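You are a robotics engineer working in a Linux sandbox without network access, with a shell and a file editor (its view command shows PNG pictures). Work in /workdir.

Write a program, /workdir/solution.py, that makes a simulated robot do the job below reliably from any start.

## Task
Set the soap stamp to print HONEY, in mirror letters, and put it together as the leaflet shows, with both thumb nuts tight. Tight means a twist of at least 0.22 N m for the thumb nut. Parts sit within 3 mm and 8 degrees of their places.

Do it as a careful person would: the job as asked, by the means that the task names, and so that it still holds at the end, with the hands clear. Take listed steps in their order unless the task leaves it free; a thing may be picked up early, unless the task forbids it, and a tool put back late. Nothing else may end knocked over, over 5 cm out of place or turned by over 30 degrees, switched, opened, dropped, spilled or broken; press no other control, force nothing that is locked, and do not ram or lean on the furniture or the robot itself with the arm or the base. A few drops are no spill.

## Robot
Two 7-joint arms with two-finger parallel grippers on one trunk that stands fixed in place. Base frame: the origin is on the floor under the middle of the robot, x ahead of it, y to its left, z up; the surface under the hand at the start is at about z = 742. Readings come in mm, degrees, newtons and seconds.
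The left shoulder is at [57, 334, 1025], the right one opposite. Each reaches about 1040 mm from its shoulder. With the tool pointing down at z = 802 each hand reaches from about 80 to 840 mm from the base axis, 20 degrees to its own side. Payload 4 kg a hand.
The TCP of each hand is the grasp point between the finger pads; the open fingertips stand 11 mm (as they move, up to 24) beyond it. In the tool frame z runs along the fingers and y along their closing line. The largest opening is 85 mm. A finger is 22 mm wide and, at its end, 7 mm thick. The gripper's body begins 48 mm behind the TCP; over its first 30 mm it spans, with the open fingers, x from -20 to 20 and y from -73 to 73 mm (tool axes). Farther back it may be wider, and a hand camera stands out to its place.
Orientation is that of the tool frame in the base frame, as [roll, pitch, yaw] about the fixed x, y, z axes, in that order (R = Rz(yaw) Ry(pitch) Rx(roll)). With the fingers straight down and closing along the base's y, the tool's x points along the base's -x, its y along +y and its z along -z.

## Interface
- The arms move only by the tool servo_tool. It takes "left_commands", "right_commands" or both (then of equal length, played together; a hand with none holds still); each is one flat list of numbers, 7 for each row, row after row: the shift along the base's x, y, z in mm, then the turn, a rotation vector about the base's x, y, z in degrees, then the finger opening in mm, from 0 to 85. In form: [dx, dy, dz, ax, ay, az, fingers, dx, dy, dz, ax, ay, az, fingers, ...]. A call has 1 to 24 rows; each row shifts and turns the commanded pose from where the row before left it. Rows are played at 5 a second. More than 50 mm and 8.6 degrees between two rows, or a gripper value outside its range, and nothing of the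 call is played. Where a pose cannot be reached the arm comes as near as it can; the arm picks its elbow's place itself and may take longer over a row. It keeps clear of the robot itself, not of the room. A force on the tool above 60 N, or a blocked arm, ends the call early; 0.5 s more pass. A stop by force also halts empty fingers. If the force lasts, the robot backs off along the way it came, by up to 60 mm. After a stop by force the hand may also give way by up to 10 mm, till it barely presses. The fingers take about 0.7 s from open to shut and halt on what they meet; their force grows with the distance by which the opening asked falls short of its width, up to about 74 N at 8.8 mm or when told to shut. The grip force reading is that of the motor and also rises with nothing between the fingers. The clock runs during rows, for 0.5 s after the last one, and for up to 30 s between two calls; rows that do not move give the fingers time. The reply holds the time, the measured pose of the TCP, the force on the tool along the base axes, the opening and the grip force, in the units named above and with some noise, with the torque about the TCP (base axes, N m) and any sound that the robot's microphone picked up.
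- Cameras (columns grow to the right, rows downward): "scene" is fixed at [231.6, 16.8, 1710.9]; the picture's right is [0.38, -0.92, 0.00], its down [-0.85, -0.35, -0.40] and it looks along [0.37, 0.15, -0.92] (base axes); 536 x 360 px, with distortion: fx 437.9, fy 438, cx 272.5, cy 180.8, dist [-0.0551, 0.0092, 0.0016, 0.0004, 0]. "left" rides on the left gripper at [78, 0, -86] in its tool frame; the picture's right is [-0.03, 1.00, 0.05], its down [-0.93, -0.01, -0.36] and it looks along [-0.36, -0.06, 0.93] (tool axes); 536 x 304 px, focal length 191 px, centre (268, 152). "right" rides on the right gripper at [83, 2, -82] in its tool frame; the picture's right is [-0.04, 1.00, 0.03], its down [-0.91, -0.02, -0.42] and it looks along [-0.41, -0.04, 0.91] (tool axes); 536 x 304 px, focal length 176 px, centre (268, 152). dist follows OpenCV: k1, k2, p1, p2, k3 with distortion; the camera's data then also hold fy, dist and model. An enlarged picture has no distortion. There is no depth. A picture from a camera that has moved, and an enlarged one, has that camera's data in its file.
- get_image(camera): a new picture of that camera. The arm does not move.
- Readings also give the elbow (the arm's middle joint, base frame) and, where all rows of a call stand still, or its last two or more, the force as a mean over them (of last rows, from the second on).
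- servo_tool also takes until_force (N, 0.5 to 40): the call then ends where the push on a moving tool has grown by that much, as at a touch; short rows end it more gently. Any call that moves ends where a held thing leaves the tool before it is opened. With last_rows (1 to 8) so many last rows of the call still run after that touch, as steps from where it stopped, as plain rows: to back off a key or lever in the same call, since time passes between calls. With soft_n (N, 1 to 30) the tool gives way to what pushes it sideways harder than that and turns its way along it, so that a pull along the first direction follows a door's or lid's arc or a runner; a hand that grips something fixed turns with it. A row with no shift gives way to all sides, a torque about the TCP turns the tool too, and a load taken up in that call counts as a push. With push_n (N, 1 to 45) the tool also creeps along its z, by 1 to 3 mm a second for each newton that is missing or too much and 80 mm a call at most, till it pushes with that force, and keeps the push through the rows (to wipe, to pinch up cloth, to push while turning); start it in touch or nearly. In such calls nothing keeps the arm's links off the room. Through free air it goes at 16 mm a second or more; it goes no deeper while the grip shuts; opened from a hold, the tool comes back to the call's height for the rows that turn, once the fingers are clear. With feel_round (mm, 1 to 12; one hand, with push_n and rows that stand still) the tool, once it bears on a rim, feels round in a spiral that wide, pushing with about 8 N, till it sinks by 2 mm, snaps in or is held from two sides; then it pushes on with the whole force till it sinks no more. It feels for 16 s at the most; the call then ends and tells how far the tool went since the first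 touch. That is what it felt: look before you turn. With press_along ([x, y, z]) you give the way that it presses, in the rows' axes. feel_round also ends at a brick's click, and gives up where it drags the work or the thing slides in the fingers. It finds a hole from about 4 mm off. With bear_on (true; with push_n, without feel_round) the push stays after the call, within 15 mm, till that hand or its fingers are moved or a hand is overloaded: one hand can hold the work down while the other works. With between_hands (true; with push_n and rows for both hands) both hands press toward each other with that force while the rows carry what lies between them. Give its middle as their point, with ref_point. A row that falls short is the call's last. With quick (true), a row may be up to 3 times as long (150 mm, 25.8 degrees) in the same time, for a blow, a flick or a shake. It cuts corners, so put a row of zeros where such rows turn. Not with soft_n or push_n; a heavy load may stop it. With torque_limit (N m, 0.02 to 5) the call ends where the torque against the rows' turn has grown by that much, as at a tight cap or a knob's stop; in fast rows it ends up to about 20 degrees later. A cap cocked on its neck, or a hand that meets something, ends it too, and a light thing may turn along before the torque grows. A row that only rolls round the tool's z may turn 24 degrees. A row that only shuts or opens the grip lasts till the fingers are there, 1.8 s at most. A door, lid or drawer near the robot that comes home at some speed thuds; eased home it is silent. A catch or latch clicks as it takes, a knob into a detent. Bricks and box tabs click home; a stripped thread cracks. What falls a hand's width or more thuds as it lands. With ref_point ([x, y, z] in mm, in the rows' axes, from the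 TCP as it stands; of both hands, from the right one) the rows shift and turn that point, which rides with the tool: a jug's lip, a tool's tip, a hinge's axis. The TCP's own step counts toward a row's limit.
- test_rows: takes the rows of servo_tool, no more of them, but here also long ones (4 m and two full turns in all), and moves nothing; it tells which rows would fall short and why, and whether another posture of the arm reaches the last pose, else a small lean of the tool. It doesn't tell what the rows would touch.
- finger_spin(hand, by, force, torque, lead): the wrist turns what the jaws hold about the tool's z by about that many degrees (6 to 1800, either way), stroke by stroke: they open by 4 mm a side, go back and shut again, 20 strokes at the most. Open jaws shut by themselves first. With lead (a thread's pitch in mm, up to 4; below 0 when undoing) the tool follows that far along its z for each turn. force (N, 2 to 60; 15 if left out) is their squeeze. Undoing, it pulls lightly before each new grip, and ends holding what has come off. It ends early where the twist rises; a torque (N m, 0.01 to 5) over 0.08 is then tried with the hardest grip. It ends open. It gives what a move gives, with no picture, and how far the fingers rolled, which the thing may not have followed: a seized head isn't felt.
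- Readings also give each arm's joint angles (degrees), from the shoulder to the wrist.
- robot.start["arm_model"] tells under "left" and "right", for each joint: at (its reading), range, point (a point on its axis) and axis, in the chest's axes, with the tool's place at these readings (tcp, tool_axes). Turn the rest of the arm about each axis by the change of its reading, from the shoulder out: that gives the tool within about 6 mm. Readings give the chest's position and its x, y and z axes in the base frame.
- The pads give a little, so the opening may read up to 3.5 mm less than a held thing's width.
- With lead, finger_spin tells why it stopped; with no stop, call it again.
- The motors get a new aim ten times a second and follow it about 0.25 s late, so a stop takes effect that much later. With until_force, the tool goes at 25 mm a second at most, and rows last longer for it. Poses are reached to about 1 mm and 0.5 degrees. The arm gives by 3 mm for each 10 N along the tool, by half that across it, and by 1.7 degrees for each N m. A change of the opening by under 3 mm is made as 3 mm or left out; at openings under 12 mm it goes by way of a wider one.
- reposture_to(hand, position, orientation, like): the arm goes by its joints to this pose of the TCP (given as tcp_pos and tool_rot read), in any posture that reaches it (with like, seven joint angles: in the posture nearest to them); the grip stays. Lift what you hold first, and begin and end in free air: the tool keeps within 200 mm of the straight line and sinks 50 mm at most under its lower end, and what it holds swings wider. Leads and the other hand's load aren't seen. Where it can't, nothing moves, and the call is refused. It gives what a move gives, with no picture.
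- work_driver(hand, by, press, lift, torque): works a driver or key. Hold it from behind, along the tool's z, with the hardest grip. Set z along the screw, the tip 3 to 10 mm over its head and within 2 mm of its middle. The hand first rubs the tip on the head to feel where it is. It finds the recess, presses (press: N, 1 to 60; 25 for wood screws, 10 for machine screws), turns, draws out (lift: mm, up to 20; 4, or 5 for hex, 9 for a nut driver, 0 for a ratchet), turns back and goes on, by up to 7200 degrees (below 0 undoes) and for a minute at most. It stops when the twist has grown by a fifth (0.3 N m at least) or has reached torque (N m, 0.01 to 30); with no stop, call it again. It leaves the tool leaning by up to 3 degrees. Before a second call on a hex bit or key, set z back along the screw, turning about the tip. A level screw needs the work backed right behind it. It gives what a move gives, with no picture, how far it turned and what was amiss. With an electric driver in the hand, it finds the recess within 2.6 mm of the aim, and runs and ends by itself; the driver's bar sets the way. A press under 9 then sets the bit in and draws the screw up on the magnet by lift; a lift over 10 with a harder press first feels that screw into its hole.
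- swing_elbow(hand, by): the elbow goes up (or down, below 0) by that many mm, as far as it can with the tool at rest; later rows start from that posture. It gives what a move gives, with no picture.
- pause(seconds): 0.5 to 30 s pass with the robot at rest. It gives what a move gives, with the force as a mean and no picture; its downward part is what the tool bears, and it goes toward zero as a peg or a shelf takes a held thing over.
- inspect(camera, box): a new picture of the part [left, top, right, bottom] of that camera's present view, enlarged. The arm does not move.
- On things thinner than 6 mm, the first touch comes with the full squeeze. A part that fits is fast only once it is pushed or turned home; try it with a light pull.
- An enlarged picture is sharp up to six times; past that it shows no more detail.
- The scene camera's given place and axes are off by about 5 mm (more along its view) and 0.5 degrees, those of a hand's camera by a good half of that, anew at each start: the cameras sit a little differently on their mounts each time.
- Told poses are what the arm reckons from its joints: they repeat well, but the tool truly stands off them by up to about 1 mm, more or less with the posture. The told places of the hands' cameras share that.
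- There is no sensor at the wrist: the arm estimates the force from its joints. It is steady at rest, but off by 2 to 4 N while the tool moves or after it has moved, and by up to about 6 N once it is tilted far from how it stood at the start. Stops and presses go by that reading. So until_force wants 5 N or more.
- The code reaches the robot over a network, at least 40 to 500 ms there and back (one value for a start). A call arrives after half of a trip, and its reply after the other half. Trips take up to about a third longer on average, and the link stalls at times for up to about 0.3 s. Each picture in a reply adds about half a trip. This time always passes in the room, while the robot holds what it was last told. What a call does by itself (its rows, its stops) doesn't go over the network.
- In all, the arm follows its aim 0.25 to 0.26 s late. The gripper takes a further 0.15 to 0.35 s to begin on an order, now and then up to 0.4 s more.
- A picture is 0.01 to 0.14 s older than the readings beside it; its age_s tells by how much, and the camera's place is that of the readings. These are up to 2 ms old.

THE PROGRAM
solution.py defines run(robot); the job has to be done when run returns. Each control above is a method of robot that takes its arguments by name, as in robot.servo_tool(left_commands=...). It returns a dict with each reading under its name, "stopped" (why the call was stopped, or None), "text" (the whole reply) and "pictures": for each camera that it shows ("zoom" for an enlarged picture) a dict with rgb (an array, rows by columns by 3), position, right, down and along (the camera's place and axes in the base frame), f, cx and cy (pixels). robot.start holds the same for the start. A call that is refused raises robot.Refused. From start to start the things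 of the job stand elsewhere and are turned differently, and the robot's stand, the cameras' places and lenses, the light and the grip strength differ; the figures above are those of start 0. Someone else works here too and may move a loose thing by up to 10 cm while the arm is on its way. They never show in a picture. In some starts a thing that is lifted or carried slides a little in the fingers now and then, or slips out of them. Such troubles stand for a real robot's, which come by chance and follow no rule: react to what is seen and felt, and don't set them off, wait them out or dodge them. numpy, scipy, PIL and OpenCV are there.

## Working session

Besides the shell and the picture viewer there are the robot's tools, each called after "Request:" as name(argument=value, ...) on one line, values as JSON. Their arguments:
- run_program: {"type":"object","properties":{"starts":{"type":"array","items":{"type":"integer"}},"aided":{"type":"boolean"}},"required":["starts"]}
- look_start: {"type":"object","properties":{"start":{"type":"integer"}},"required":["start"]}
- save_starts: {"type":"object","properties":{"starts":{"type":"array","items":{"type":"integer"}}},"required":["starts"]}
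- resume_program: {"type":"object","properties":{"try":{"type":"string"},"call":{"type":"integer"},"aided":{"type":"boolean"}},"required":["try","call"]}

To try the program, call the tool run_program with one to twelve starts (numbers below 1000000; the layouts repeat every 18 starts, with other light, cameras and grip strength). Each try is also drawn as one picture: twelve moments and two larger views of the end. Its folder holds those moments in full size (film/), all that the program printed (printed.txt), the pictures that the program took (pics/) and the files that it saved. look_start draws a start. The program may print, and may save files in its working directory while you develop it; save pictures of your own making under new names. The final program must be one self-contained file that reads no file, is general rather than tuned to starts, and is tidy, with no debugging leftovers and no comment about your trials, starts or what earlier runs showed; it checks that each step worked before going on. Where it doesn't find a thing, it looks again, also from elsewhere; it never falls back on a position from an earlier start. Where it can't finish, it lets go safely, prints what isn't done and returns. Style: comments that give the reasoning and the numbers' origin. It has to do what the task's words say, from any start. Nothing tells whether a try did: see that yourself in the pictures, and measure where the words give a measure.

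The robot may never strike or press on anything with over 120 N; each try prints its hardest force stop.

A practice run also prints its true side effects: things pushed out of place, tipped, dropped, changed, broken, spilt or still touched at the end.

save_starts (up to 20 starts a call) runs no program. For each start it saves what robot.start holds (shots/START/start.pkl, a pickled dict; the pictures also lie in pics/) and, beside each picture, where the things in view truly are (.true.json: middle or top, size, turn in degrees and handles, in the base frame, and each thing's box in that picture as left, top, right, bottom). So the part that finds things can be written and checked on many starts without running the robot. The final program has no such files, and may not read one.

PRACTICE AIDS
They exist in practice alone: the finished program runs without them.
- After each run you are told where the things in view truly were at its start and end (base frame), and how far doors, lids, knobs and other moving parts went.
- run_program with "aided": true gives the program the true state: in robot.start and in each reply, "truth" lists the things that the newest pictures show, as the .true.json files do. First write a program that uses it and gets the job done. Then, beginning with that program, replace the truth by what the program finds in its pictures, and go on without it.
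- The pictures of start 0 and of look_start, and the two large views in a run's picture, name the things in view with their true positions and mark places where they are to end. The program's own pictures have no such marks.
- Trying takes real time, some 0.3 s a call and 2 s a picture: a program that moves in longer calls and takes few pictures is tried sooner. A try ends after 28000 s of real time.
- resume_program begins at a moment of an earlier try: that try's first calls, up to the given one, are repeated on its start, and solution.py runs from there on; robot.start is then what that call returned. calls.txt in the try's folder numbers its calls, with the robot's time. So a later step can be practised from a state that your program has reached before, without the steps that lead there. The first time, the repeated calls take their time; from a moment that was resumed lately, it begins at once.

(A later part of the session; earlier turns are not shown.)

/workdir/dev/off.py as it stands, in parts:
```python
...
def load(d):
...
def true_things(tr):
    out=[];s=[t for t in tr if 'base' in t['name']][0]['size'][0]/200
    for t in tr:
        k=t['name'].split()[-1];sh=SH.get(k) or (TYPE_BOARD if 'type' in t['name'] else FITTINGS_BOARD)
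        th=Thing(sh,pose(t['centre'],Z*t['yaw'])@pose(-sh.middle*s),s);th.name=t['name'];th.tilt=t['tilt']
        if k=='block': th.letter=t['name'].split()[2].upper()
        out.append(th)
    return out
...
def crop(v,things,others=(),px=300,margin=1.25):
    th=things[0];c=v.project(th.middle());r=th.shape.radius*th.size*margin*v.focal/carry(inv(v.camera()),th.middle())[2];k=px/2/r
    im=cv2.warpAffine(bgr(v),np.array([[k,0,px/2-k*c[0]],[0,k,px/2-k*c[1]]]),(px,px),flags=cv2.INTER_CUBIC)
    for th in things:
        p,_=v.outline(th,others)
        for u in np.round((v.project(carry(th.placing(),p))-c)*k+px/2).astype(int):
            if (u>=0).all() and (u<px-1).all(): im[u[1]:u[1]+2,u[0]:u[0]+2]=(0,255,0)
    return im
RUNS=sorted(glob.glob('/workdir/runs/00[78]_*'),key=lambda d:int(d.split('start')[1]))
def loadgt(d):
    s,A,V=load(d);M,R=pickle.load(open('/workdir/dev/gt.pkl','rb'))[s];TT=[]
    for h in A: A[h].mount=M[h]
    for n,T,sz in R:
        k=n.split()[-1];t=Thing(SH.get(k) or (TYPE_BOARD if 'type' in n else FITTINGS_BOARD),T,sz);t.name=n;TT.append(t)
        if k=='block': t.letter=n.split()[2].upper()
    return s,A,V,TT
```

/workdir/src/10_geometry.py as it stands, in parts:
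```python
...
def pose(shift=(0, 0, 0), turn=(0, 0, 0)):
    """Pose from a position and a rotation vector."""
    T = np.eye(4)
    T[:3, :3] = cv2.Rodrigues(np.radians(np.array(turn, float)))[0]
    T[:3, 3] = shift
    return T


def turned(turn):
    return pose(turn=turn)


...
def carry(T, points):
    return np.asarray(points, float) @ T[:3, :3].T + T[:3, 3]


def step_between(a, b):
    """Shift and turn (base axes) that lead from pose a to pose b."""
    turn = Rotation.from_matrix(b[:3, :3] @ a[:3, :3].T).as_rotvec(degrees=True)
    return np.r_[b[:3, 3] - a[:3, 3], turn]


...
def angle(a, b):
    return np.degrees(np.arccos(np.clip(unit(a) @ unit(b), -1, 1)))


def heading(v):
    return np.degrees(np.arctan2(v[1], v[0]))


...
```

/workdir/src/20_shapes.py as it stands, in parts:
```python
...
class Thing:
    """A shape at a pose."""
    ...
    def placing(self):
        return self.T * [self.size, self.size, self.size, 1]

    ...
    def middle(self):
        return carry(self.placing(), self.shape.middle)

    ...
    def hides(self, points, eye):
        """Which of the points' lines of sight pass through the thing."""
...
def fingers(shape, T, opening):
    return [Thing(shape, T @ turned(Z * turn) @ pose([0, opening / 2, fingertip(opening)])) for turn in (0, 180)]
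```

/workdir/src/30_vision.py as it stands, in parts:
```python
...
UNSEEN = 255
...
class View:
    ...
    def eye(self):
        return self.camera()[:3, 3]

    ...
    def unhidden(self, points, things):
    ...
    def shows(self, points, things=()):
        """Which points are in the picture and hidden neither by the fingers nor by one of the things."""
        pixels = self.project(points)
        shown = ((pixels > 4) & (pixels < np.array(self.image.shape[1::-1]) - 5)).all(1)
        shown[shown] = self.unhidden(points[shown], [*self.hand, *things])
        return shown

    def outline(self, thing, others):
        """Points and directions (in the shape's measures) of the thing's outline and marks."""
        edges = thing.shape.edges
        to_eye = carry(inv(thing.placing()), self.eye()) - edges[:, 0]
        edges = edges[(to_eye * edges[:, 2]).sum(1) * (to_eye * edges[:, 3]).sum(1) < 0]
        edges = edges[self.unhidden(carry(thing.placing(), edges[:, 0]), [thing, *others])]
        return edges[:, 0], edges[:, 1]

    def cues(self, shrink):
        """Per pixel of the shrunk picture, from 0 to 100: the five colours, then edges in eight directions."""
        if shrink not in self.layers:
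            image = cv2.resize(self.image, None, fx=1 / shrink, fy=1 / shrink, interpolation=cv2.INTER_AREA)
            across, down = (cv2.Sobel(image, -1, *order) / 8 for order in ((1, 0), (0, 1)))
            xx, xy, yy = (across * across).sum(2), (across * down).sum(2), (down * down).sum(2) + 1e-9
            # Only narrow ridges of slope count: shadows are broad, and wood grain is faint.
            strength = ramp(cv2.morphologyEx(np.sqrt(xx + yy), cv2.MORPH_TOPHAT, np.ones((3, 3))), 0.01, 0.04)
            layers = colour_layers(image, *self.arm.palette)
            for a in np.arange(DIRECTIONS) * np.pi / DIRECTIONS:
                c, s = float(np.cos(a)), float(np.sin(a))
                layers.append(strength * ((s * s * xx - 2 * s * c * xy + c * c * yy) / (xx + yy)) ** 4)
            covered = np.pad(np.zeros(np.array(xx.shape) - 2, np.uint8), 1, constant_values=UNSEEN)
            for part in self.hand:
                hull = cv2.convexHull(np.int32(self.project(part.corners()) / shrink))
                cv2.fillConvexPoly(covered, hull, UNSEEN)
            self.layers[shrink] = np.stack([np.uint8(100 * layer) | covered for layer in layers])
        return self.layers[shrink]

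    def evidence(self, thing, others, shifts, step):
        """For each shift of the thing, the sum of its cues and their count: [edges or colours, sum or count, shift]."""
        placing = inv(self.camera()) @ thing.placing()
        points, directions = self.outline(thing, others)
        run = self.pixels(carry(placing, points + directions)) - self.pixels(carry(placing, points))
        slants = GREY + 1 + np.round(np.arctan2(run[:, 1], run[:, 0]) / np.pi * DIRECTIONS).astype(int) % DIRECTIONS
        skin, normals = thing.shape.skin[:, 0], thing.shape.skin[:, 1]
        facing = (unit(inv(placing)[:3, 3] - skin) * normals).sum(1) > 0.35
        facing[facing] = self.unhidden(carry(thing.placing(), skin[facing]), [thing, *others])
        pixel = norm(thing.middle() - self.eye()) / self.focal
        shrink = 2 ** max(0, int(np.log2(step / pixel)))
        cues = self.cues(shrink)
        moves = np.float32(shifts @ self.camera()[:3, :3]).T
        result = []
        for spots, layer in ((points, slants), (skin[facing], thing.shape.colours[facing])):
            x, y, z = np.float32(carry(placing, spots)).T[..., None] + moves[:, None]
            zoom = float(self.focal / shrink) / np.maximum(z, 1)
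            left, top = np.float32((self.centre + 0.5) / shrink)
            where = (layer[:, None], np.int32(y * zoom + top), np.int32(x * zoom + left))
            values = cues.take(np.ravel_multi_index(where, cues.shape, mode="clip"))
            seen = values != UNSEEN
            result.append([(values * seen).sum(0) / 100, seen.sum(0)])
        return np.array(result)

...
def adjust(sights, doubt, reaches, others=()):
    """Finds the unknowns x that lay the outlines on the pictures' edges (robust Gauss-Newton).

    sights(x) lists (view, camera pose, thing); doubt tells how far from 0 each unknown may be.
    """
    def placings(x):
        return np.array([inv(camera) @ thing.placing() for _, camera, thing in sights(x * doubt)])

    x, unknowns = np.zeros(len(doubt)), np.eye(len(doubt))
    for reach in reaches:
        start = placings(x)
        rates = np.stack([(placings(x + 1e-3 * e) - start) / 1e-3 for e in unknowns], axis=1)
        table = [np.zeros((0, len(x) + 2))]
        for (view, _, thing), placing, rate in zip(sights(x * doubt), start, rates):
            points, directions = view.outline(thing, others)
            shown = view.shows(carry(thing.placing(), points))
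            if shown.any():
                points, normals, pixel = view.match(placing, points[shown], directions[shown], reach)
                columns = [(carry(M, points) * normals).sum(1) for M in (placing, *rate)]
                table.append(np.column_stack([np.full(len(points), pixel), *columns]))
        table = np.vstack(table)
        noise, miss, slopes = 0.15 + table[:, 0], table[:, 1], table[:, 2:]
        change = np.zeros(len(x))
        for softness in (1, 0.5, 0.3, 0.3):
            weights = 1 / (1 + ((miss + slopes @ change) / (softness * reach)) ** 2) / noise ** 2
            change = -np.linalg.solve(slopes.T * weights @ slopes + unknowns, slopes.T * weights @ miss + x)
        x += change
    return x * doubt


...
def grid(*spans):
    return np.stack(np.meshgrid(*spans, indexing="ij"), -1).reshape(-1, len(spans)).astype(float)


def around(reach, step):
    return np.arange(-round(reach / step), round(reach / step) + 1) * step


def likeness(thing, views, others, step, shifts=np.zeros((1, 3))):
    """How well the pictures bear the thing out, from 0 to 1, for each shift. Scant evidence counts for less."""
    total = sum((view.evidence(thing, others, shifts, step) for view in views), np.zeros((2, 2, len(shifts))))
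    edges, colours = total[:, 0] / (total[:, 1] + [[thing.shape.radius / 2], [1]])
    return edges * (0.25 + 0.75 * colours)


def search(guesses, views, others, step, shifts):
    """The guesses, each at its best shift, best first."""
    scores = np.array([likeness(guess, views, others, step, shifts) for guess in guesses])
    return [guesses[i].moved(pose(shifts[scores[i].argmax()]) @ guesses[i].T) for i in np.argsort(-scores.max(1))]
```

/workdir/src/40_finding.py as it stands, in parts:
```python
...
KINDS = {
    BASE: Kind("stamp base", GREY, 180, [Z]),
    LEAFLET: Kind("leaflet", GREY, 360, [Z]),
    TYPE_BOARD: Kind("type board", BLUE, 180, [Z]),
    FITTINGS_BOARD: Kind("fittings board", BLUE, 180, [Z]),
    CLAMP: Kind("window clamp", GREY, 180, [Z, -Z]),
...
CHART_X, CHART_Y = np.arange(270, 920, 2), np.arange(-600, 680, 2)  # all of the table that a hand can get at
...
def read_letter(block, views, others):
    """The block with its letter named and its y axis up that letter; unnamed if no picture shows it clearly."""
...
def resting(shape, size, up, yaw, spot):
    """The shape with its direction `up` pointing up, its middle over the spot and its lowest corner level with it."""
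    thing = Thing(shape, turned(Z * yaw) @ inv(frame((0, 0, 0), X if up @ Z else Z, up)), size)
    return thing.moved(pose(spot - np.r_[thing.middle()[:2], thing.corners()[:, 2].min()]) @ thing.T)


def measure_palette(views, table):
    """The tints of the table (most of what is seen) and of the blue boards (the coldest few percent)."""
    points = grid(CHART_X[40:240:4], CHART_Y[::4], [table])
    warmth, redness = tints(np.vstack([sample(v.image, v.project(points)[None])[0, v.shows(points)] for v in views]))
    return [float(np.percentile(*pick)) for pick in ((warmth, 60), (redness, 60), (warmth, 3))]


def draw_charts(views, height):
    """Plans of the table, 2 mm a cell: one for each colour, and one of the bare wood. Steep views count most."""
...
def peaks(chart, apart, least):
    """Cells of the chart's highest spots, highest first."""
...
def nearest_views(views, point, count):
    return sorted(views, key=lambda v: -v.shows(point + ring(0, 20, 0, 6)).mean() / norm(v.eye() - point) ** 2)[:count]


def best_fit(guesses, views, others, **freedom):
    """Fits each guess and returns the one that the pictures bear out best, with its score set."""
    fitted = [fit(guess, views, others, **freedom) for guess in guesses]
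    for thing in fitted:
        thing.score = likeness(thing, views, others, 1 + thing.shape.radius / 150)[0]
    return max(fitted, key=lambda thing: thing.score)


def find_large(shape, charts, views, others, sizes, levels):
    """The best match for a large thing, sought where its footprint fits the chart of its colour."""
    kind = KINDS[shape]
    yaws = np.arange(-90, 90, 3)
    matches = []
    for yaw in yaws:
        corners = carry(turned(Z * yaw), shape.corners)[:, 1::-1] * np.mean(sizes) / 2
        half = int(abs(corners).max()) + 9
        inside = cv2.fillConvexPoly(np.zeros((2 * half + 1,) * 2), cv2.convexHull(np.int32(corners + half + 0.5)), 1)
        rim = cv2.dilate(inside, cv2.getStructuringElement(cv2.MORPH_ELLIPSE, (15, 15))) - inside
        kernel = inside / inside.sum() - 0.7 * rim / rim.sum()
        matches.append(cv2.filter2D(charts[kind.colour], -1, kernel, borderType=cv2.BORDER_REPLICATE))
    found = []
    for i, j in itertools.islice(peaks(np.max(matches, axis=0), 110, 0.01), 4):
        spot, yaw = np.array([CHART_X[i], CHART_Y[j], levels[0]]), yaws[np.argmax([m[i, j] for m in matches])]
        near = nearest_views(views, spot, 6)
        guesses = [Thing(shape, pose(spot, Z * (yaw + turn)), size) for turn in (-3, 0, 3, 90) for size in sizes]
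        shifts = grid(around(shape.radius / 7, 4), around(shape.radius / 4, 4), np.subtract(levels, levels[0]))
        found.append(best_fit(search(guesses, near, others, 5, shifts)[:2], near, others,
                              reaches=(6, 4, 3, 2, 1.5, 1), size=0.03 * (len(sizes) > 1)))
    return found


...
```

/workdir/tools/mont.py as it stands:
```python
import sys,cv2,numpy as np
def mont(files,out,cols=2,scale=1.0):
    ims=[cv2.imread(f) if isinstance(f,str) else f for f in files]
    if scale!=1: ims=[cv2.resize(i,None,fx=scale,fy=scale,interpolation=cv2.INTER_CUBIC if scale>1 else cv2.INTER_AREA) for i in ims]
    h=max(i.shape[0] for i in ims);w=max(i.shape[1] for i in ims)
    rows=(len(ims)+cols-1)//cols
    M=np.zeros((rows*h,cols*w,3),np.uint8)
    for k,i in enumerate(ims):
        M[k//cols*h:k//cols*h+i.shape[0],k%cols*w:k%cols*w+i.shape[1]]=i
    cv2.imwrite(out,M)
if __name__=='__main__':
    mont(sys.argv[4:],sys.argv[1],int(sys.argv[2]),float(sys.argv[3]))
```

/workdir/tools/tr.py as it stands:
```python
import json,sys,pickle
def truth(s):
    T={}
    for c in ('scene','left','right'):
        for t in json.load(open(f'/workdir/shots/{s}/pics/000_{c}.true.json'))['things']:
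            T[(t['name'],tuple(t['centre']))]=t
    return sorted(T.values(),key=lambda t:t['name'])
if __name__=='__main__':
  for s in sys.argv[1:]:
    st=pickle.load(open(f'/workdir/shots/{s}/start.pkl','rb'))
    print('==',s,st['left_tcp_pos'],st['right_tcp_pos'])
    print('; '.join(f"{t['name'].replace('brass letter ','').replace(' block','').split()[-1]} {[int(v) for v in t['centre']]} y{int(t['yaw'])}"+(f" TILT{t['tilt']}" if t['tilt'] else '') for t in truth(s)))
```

```bash
cd /workdir && python - <<'E'
p='src/30_vision.py';s=open(p).read()
a=s.index('    def outline(');b=s.index('    def cues(')
s=s[:a]+'''    def outline(self, thing):
        """Points and directions (in the shape's measures) of the thing's outline and marks."""
        edges = thing.shape.edges
        to_eye = carry(inv(thing.placing()), self.eye()) - edges[:, 0]
        edges = edges[(to_eye * edges[:, 2]).sum(1) * (to_eye * edges[:, 3]).sum(1) < 0]
        edges = edges[~thing.hides(carry(thing.placing(), edges[:, 0]), self.eye())]
        return edges[:, 0], edges[:, 1]

'''+s[b:]
s=s.replace("points, directions = self.outline(thing, others)","points, directions = self.outline(thing)")
s=s.replace("self.unhidden(carry(thing.placing(), skin[facing]), [thing, *others])","~thing.hides(carry(thing.placing(), skin[facing]), self.eye())")
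s=s.replace('''            seen = values != UNSEEN
            result.append([(values * seen).sum(0) / 100, seen.sum(0)])''','''            seen = (values != UNSEEN) & self.unhidden(carry(thing.placing(), spots), others)[:, None]
            result.append([(values * seen).sum(0) / 100, 0.85 * seen.sum(0) + 0.15 * len(spots)])''')
s=s.replace('''view.outline(thing, others)
            shown = view.shows(carry(thing.placing(), points))''','''view.outline(thing)
            shown = view.shows(carry(thing.placing(), points), others)''')
s=s.replace("(total[:, 1] + [[thing.shape.radius / 2], [1]])","(total[:, 1] + 1)")
open(p,'w').write(s)
p='src/40_finding.py';s=open(p).read()
a=s.index('def find_large')
s=s[:a]+'''def taken(spot, others):
    return any(other.hides(spot[None] + 10 * Z, spot + 400 * Z)[0] for other in others)


def find_large(shape, charts, views, others, sizes, levels):
    """The best match for a large thing, sought where its footprint fits the chart of its colour."""
    yaws = np.arange(-90, 90, 3)
    matches = []
    for yaw in yaws:
        corners = carry(turned(Z * yaw), shape.corners)[:, 1::-1] * np.mean(sizes) / 2
        half = int(abs(corners).max()) + 9
        inside = cv2.fillConvexPoly(np.zeros((2 * half + 1,) * 2), cv2.convexHull(np.int32(corners + half + 0.5)), 1)
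        rim = cv2.dilate(inside, cv2.getStructuringElement(cv2.MORPH_ELLIPSE, (15, 15))) - inside
        kernel = inside / inside.sum() - 0.7 * rim / rim.sum()
        matches.append(cv2.filter2D(charts[shape.colours[0]], -1, kernel, borderType=cv2.BORDER_REPLICATE))
    shifts = grid(around(shape.radius / 7, 4), around(shape.radius / 4, 4), np.subtract(levels, levels[0]))
    best = Thing(shape, pose())
    for i, j in itertools.islice(peaks(np.max(matches, axis=0), 110, 0.01), 5):
        spot, yaw = np.array([CHART_X[i], CHART_Y[j], levels[0]]), yaws[np.argmax([m[i, j] for m in matches])]
        near = nearest_views(views, spot, 6)
        guesses = [Thing(shape, pose(spot, Z * (yaw + turn)), size) for turn in (-3, 0, 3, 90) for size in sizes]
        thing = best_fit(search(guesses, near, others, 5, shifts)[:3], near, others,
                         reaches=(6, 4, 3, 2, 1.5, 1), size=0.03 * (len(sizes) > 1))
        best = max(best, thing, key=lambda t: t.score)
        if best.score > 0.42:
            break
    return best


def find_small(shape, count, charts, views, others, size, table):
    """Up to count small parts of one shape, sought at all spots of their colours, whichever way they lie."""
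    kind = KINDS[shape]
    step, reach = 1 + shape.radius / 25, 4 + 0.4 * shape.radius
    shifts = grid(around(reach, step), around(reach, step), np.array([0, 8, 18]) * size)
    chart = ndimage.gaussian_filter(charts[np.unique(shape.colours)].sum(0), shape.radius / 8)
    matches = []
    for i, j in peaks(chart, 8 + 0.7 * shape.radius, 0.35):
        spot = np.array([CHART_X[i], CHART_Y[j], table])
        if not taken(spot, [other for other in others if other.shape is LEAFLET or other.shape.radius < 50]):
            near = nearest_views(views, spot, 4)
            guesses = [resting(shape, size, up, yaw, spot) for up in kind.ups
                       for yaw in range(0, 360 if up[:2].any() else kind.period, 15)]
            matches.append(best_fit(search(guesses, near[:3], [], step, shifts)[:4], near, others, tilt=5))
    found = []
    for thing in sorted(matches, key=lambda t: -t.score):
        if thing.score > 0.15 and all(other.gap(thing.middle()) > 4 for other in found):
            found.append(thing)
    return found[:count]


'''
open(p,'w').write(s)
E
cd dev; sed -i 's/p,_=v.outline(th,others)/p,_=v.outline(th);p=p[v.shows(carry(th.placing(),p),others)]/' off.py
cat > o5.py <<'E'
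from off import *
for d in [RUNS[int(a)] for a in sys.argv[1:]]:
    s,A,V,TT=loadgt(d);S=[v for v in V if v.tag=='survey'];z=TT[0].T[2,3];sz=TT[0].size;t0=time.time();TR=true_things(truth(s))
    for a in A.values(): a.palette=measure_palette([v for v in S if v.arm is a],742)
    C,wood=draw_charts(S,758)
    def rep(*F):
        o=[]
        for f in F:
            e=min([norm(t.middle()-f.middle()) for t in TR if t.shape is f.shape] or [0]);o.append('%.2f%s'%(f.score,'' if e<3.5 else '(%d)'%e))
        print(KINDS[F[0].shape].name.split()[0],' '.join(o),end='; ');return F[0]
    print(s,end=' ')
    O=[rep(find_large(BASE,C,S,[],[.92,.96,1,1.04,1.08],742+around(12,6)))]
    O.append(rep(find_large(LEAFLET,C,S,[],np.arange(.85,1.12,.025),[z])));print((O[-1].T[:3,3]-Z*z).round(),round(heading(O[-1].T[:,0])),round(O[-1].size,2),end=' ')
    O.append(rep(find_large(CLAMP,C,S,O,[sz],z+np.array([0,8,20])*sz)))
    for sh in (TYPE_BOARD,FITTINGS_BOARD): O.append(rep(find_large(sh,C,S,O,[sz] if sh is TYPE_BOARD else np.arange(.84,1.07,.03),[z])))
    for sh in (GUIDE,NUT,SPACER,BLOCK):
        F=find_small(sh,8 if sh is BLOCK else 3,C,S,O,sz,z);rep(*F)
        if sh is not BLOCK: O+=F[:2]
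    for f in F[:7]:
        r=read_letter(f,S,O);t=min(TR,key=lambda t:norm(t.middle()-f.middle()));print(' %s=%s %.2f/%.2f t%d'%(t.letter,r.letter,*r.rd,angle(r.T[:3,2],Z)),end=';') if t.letter!=r.letter or r.rd[0]<.8 else 0
    print(' t%.0f'%(time.time()-t0))
E
(OMP_NUM_THREADS=1 python o5.py 0 1 2 3 4 5 6 > /tmp/a.txt 2>&1 &  OMP_NUM_THREADS=1 python o5.py 7 8 9 10 11 12; wait; cat /tmp/a.txt)
```

```text
8 stamp 0.60; leaflet 0.33; [852.  86.   0.] -1 0.85 window 0.47; type 0.44; fittings 0.60; bar 0.76 0.70; thumb 0.74 0.67 0.19(358); spacer 0.75 0.57 0.32(346); letter 0.45 0.42 0.38 0.33(44) 0.32 0.28 0.26(35) 0.21(24);  N=H 0.00/0.00 t91; E=L 0.93/0.56 t0; H=H 0.74/0.57 t2; E=K 0.86/0.39 t0; t41
9 stamp 0.55; leaflet 0.35; [769. 191.   0.] 3 0.95 window 0.51; type 0.41; fittings 0.55; bar 0.73 0.70; thumb 0.67 0.63 0.20(478); spacer 0.64 0.55 0.30(348); letter 0.53 0.50 0.49 0.45 0.41 0.41 0.33 0.16(468);  O=O 0.80/0.27 t0; Y=H 0.00/0.00 t101; H=H 0.00/0.00 t91; E=H 0.00/0.00 t90; t52
10 stamp 0.58; leaflet 0.35; [822. -67.   2.] -2 0.85 window 0.51; type 0.53; fittings 0.51; bar 0.71 0.60; thumb 0.72 0.63 0.19(461); spacer 0.63 0.62 0.28(460); letter 0.51 0.49 0.47 0.46 0.42 0.35 0.34;  O=O 0.77/0.28 t1; N=H 0.00/0.00 t91; Y=H 0.00/0.00 t90; t48
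11 stamp 0.49; leaflet 0.35; [772. 117.   2.] 3 0.84 window 0.42(4); type 0.51; fittings 0.39; bar 0.57(11) 0.46(8); thumb 0.52(4) 0.47(5) 0.17(361); spacer 0.50 0.48(5) 0.30(280); letter 0.57 0.52 0.45 0.33 0.31 0.31 0.29 0.18(119);  N=N 0.54/0.43 t1; t48
18 stamp 0.47; leaflet 0.38; [752. 196.   0.] -11 0.93 window 0.53; type 0.43; fittings 0.52; bar 0.77 0.73; thumb 0.78 0.72; spacer 0.77 0.61 0.31(196); letter 0.65 0.48 0.45 0.41 0.39 0.30 0.25 0.16(125);  H=H 0.57/0.40 t3; t55
19 stamp 0.52; leaflet 0.30; [804.  11.   1.] -3 0.89 window 0.43; type 0.46; fittings 0.41; bar 0.75 0.64 0.18(23); thumb 0.70 0.66 0.18(405); spacer 0.63 0.58 0.29(308); letter 0.56 0.53 0.50 0.50 0.46 0.38 0.38;  Y=H 0.00/0.00 t90; O=O 0.54/0.13 t86; E=H 0.00/0.00 t90; H=H 0.69/0.57 t77; t74
1 stamp 0.48; leaflet 0.10; [836.  42.   0.] 6 0.85 window 0.44; type 0.51; fittings 0.40(10); bar 0.74 0.71; thumb 0.64 0.63 0.21(460); spacer 0.63 0.62 0.38(307); letter 0.65 0.61 0.55 0.52 0.51 0.42(43) 0.40 0.17(260);  E=H 0.00/0.00 t90; H=H 0.61/0.56 t88; O=O 0.53/0.24 t90; K=L 0.94/0.58 t0; t72
2 stamp 0.51; leaflet 0.26; [792.  65.   1.] 2 0.86 window 0.48; type 0.47; fittings 0.50; bar 0.77 0.73 0.15(263); thumb 0.71 0.63 0.21(451); spacer 0.64 0.63 0.40(436); letter 0.58 0.50 0.47 0.43 0.41 0.38 0.33;  t46
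3 stamp 0.49; leaflet 0.39; [812.  91.   1.] 8 0.86 window 0.40; type 0.45; fittings 0.45; bar 0.73 0.70 0.26(18); thumb 0.68 0.55 0.22(290); spacer 0.64 0.57 0.30(489); letter 0.63 0.55 0.51 0.48 0.42 0.39 0.35;  N=N 0.60/0.47 t88; H=H 0.72/0.56 t1; O=H 0.20/0.18 t90; Y=Y 0.78/0.22 t1; t46
4 stamp 0.52; leaflet 0.31; [811.  36.   1.] -6 0.85 window 0.48; type 0.53; fittings 0.48; bar 0.67 0.60; thumb 0.67 0.65; spacer 0.65 0.61 0.31(254); letter 0.60 0.53 0.51 0.49 0.39 0.35 0.34;  O=O 0.79/0.27 t1; Y=Y 0.69/0.31 t0; H=H 0.69/0.50 t1; t48
5 stamp 0.49; leaflet 0.31; [827.  81.   1.] 0 0.85 window 0.43; type 0.49; fittings 0.51; bar 0.76(8) 0.70; thumb 0.78 0.70 0.17(254); spacer 0.76 0.69 0.29(241); letter 0.55 0.53 0.46 0.45 0.43 0.34 0.33;  Y=Y 0.79/0.25 t1; O=O 0.79/0.30 t0; t46
6 stamp 0.42; leaflet 0.19; [839.  98.  -3.] 3 0.85 window 0.47; type 0.48; fittings 0.45; bar 0.69 0.66; thumb 0.69 0.69 0.17(307); spacer 0.67 0.63 0.32(392); letter 0.60 0.54 0.53 0.51 0.49 0.46 0.39 0.21(292);  N=N 0.62/0.53 t1; H=H 0.79/0.63 t0; t65
7 stamp 0.52; leaflet 0.34; [810. 136.   1.] 4 0.88 window 0.44; type 0.50; fittings 0.54; bar 0.74 0.66; thumb 0.69 0.62 0.18(343); spacer 0.60 0.59 0.29(447); letter 0.56 0.53 0.48 0.44 0.43 0.40 0.36 0.17(295);  O=H 0.00/0.00 t87; E=H 0.00/0.00 t92; t59
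```

```bash
cd /workdir/dev && cat > o7.py <<'E'
from off import *
ims=[]
def setup(i):
    s,A,V,TT=loadgt(RUNS[i]);S=[v for v in V if v.tag=='survey'];z=TT[0].T[2,3];sz=TT[0].size;TR=true_things(truth(s))
    for a in A.values(): a.palette=measure_palette([v for v in S if v.arm is a],742)
    C,wood=draw_charts(S,758);C[:,270:]=0
    return s,V,S,C,z,sz,TR
if __name__=='__main__':
  for i,sh,L in ((4,GUIDE,None),(10,GUIDE,None),(5,BLOCK,'N'),(11,BLOCK,'H'),(3,BLOCK,'Y')):
    s,V,S,C,z,sz,TR=setup(i)
    F=find_small(sh,7 if L else 2,C,S,[],sz,z)
    tr=lambda f:min([t for t in TR if t.shape is sh],key=lambda t:norm(t.middle()-f.middle()))
    f=[f for f in F if tr(f).letter==L][0] if L else max(F,key=lambda f:norm(tr(f).middle()-f.middle()))
    print(s,f.middle(),f.middle()-tr(f).middle(),step_between(tr(f).T,f.T))
    ims+=[crop(v,[f]) for v in nearest_views(S,f.middle(),4)]
    if i==10: X_=[crop(v,fingers(PAD,v.tool,v.opening)[::k],margin=1.5) for v in [v for v in V if v.tag=='fing'][3:6:2] for k in (1,-1)]
  mont(ims+X_,'/workdir/pics/a.png',4)
E
python o7.py
```

```text
5 [ 689.25 -242.14  759.63] [ 0.25 -1.14  0.63] [ 0.19 -0.87  0.85  1.16 -0.29  0.65]
11 [ 571.14 -195.88  751.49] [  0.14   3.12 -10.51] [  21.62   -4.43    7.7   -61.46 -166.75    3.37]
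6 [767.86 187.14 759.19] [-1.14 -0.86 -0.81] [ -0.7   -1.19  -0.72  -2.34   1.72 179.52]
18 [679.62 387.64 767.3 ] [-0.38  0.64 -0.7 ] [ 0.44  0.26 -0.61 -1.26 -2.64  1.12]
4 [744.19 315.26 761.8 ] [ 0.19  0.26 -1.2 ] [   0.34    0.28   -1.14    0.8     0.09 -179.17]
```

View /workdir/pics/a.png

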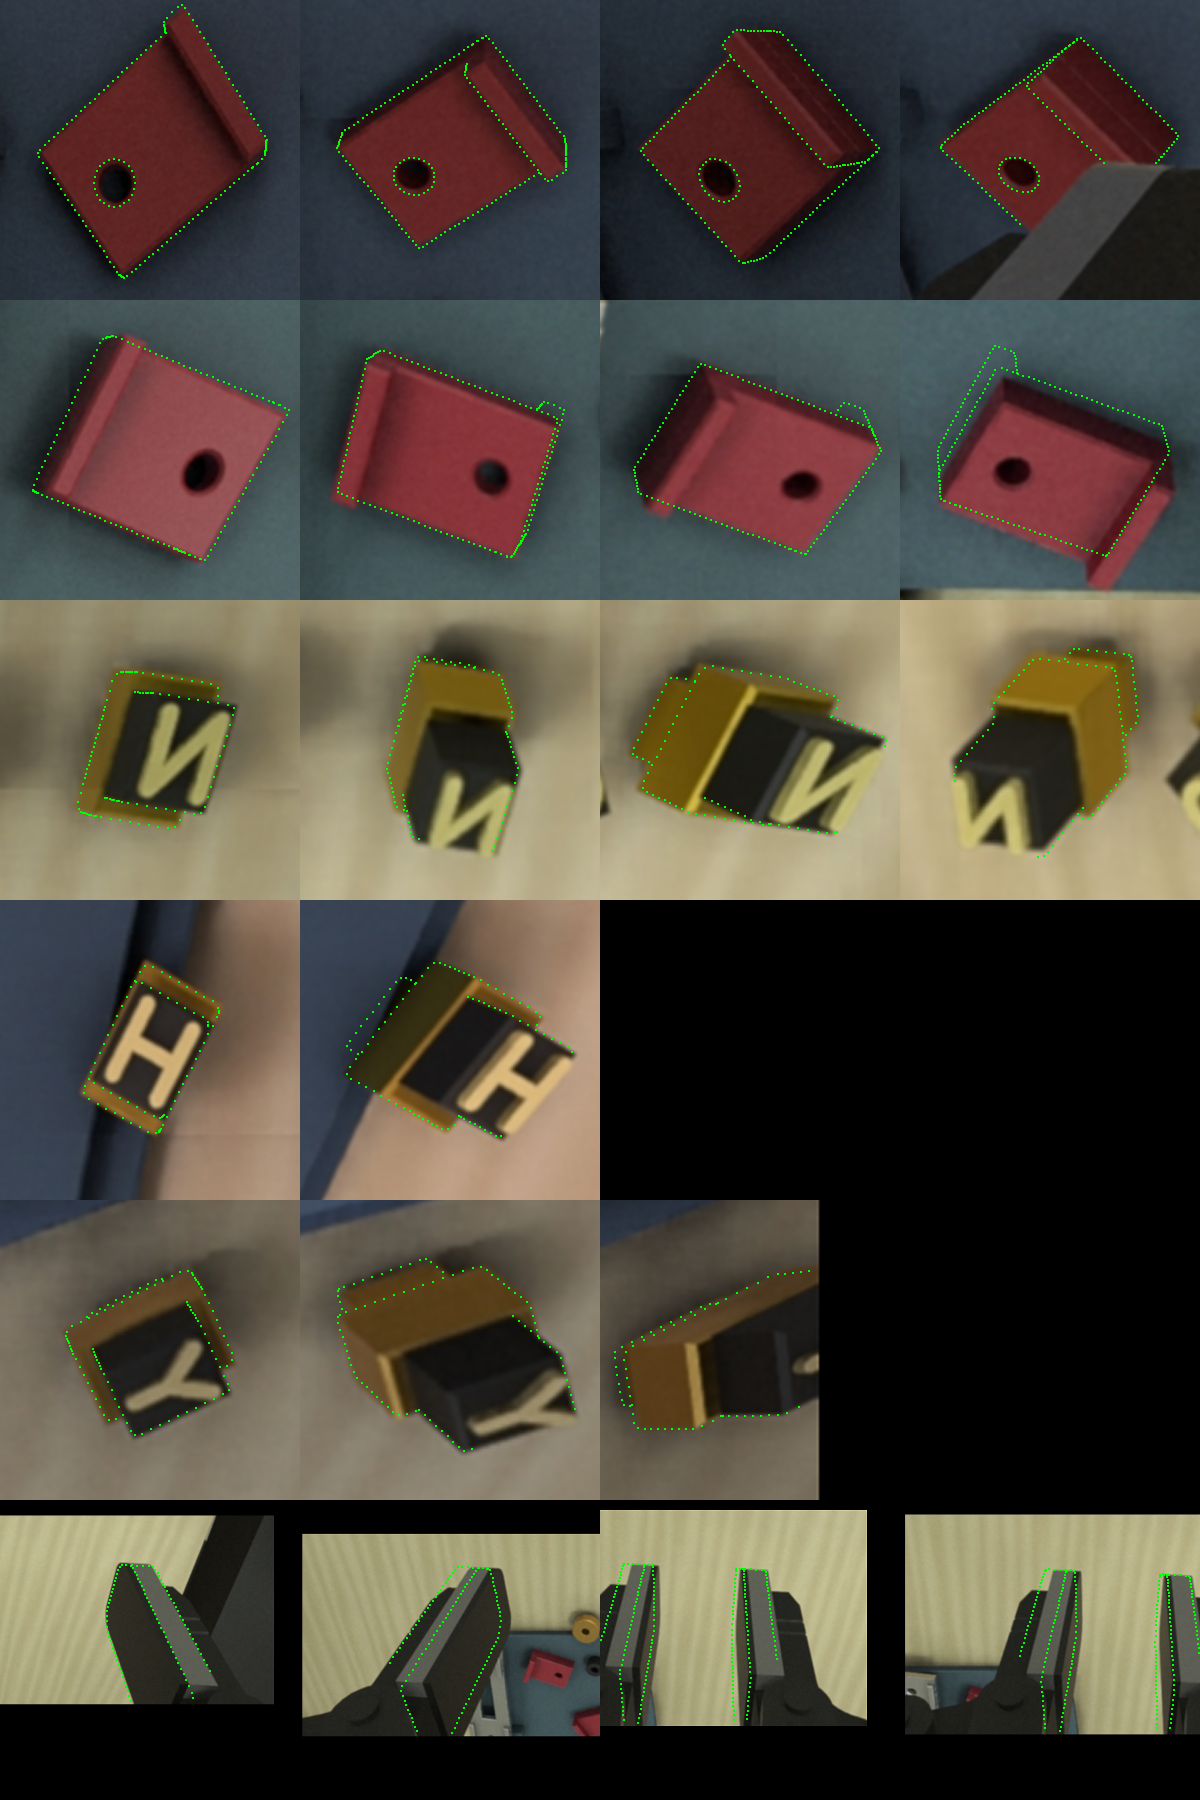

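```bash
cd /workdir && ls runs/008_start4/pics | head -8; ls runs/008_start4/pics | wc -l; du -sh runs/008_start4; head -c 1500 runs/008_start4/calls.txt; tail -3 runs/008_start4/calls.txt; cat runs/008_start4/pics/001_zoom.json; python - <<'E'
import pickle
st=pickle.load(open('/workdir/shots/4/start.pkl','rb'))
print({k:(v if k not in('pictures','text','truth') else '..') for k,v in st.items()})
E
```

```text
000_left.json
000_left.png
000_right.json
000_right.png
000_scene.json
000_scene.png
006_zoom.json
006_zoom.png
220
33M	runs/008_start4
1 3.9 s reposture_to
2 16.0 s reposture_to
3 17.0 s servo_tool
4 18.2 s pause
5 18.5 s inspect
6 18.9 s inspect
7 19.2 s inspect
8 19.6 s inspect
9 21.3 s servo_tool
10 22.6 s pause
11 22.9 s inspect
12 23.3 s inspect
13 24.8 s servo_tool
14 26.0 s pause
15 26.3 s inspect
16 28.1 s servo_tool
17 30.0 s reposture_to
18 31.2 s pause
19 31.5 s inspect
20 31.9 s inspect
21 32.3 s inspect
22 32.6 s inspect
23 33.0 s inspect
24 33.4 s inspect
25 33.8 s inspect
26 34.2 s inspect
27 34.6 s inspect
28 37.8 s reposture_to
29 39.1 s pause
30 39.4 s inspect
31 39.7 s inspect
32 40.1 s inspect
33 40.5 s inspect
34 40.9 s inspect
35 41.3 s inspect
36 41.6 s inspect
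37 42.0 s inspect
38 42.4 s inspect
39 45.4 s reposture_to
40 46.6 s pause
41 46.9 s inspect
42 47.2 s inspect
43 47.6 s inspect
44 48.0 s inspect
45 48.4 s inspect
46 48.8 s inspect
47 49.2 s inspect
48 49.5 s inspect
49 49.9 s inspect
50 53.3 s reposture_to
51 54.6 s pause
52 54.8 s inspect
53 55.2 s inspect
54 55.6 s inspect
55 56.0 s inspect
56 56.4 s inspect
57 56.8 s inspect
58 57.1 s inspect
59 57.6 s inspect
60 58.0 s inspect
61 60.3 s reposture_to
62 61.6 s pause
63 61.8 s inspect
64 62.2 s inspect
65 62.6 s inspect
66 63.0 s inspect
67 63.4 s inspect
68 63.8 s inspect
69 64.1 s inspect
70 64.5 s inspect
71 64.9 s inspect
72 78.2 s reposture_to
73 79.5 s pause
74 79.7 s inspect
75 80.1 s inspect
76 80.5 s inspect
77 80.9 s inspect
78 81.2 s inspect
79 81.6 s inspect
80 92.0 s reposture_to
81 93.0 s servo_tool
82 94.3 s 145 139.4 s inspect
146 139.8 s inspect
147 144.2 s reposture_to
{'stopped': None, 'text': '..', 't': 0.0, 'left_tcp_pos': [399.1, 659.4, 1006.6], 'left_tool_rot': [-180.0, 0.0, 180.0], 'left_wrist_force': [0.0, 0.0, 0.0], 'left_torque': [0.0, 0.0, 0.0], 'left_gripper_width': 85.3, 'left_grasp_force': 0.0, 'left_joint angles': [-41.6, 24.1, 4.2, 83.1, -1.8, 72.8, -134.1], 'left_elbow': [185.0, 448.1, 1409.2], 'right_tcp_pos': [419.4, -187.3, 1072.5], 'right_tool_rot': [-180.0, -0.1, -179.9], 'right_wrist_force': [0.0, 0.0, 0.0], 'right_torque': [0.0, 0.0, 0.0], 'right_gripper_width': 85.3, 'right_grasp_force': 0.1, 'right_joint angles': [-10.1, 14.6, -40.9, 88.6, 9.6, 80.6, 148.7], 'right_elbow': [158.8, -354.9, 1433.1], 'chest position': [-0.2, 0.1, 1024.8], 'chest axes': [[1.0, -0.0005, 0.0], [0.0005, 1.0, 0.0], [0.0, 0.0, 1.0]], 'pictures': '..', 'arm_model': {'left': {'at': [-41.62, 24.07, 4.17, 83.15, -1.8, 72.82, -134.07], 'range': [[-175.0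, 175.0], [-126.0, 126.0], [-175.0, 175.0], [2.0, 145.0], [-175.0, 175.0], [-117.0, 117.0], [-175.0, 175.0]], 'point': [[60.0, 330.0, -128.4], [56.4, 334.0, 0.0], [116.3, 395.8, 192.1], [185.0, 448.3, 384.0], [328.0, 587.0, 322.3], [398.5, 659.6, 291.0], [398.7, 659.5, 123.6]], 'axis': [[0.0, 0.0, -1.0], [-0.6642, 0.7476, 0.0], [0.3049, 0.2709, 0.913], [-0.7121, 0.7014, 0.0297], [0.6643, 0.6868, -0.295], [-0.7189, 0.6951, -0.0002], [0.0004, 0.0001, -1.0]], 'slides': [False, False, False, False, False, False, False], 'tcp': [398.8, 659.5, -18.5], 'tool_axes': [[-1.0, -0.0006, -0.0004], [-0.0006, 1.0, 0.0001], [0.0004, 0.0001, -1.0]]}, 'right': {'at': [-10.07, 14.57, -40.87, 88.57, 9.58, 80.55, 148.68], 'range': [[-175.0, 175.0], [-126.0, 126.0], [-175.0, 175.0], [2.0, 145.0], [-175.0, 175.0], [-117.0, 117.0], [-175.0, 175.0]], 'point': [[60.0, -330.0, -128.4], [59.1, -335.3, 0.0], [110.0, -350.8, 203.6], [159.0, -354.6, 408.3], [331.1, -241.8, 374.7], [420.1, -187.1, 357.1], [419.7, -187.0, 189.7]], 'axis': [[0.0, 0.0, 1.0], [0.1748, 0.9846, 0.0], [-0.2476, 0.044, -0.9679], [-0.4914, 0.8553, 0.1646], [-0.8409, -0.5151, 0.166], [-0.5222, 0.8528, 0.0005], [0.0019, 0.0006, 1.0]], 'slides': [False, False, False, False, False, False, False], 'tcp': [419.5, -187.1, 47.6], 'tool_axes': [[-1.0, -0.0028, 0.0019], [-0.0028, 1.0, -0.0006], [-0.0019, -0.0006, -1.0]]}}}cat: runs/008_start4/pics/001_zoom.json: No such file or directory
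```

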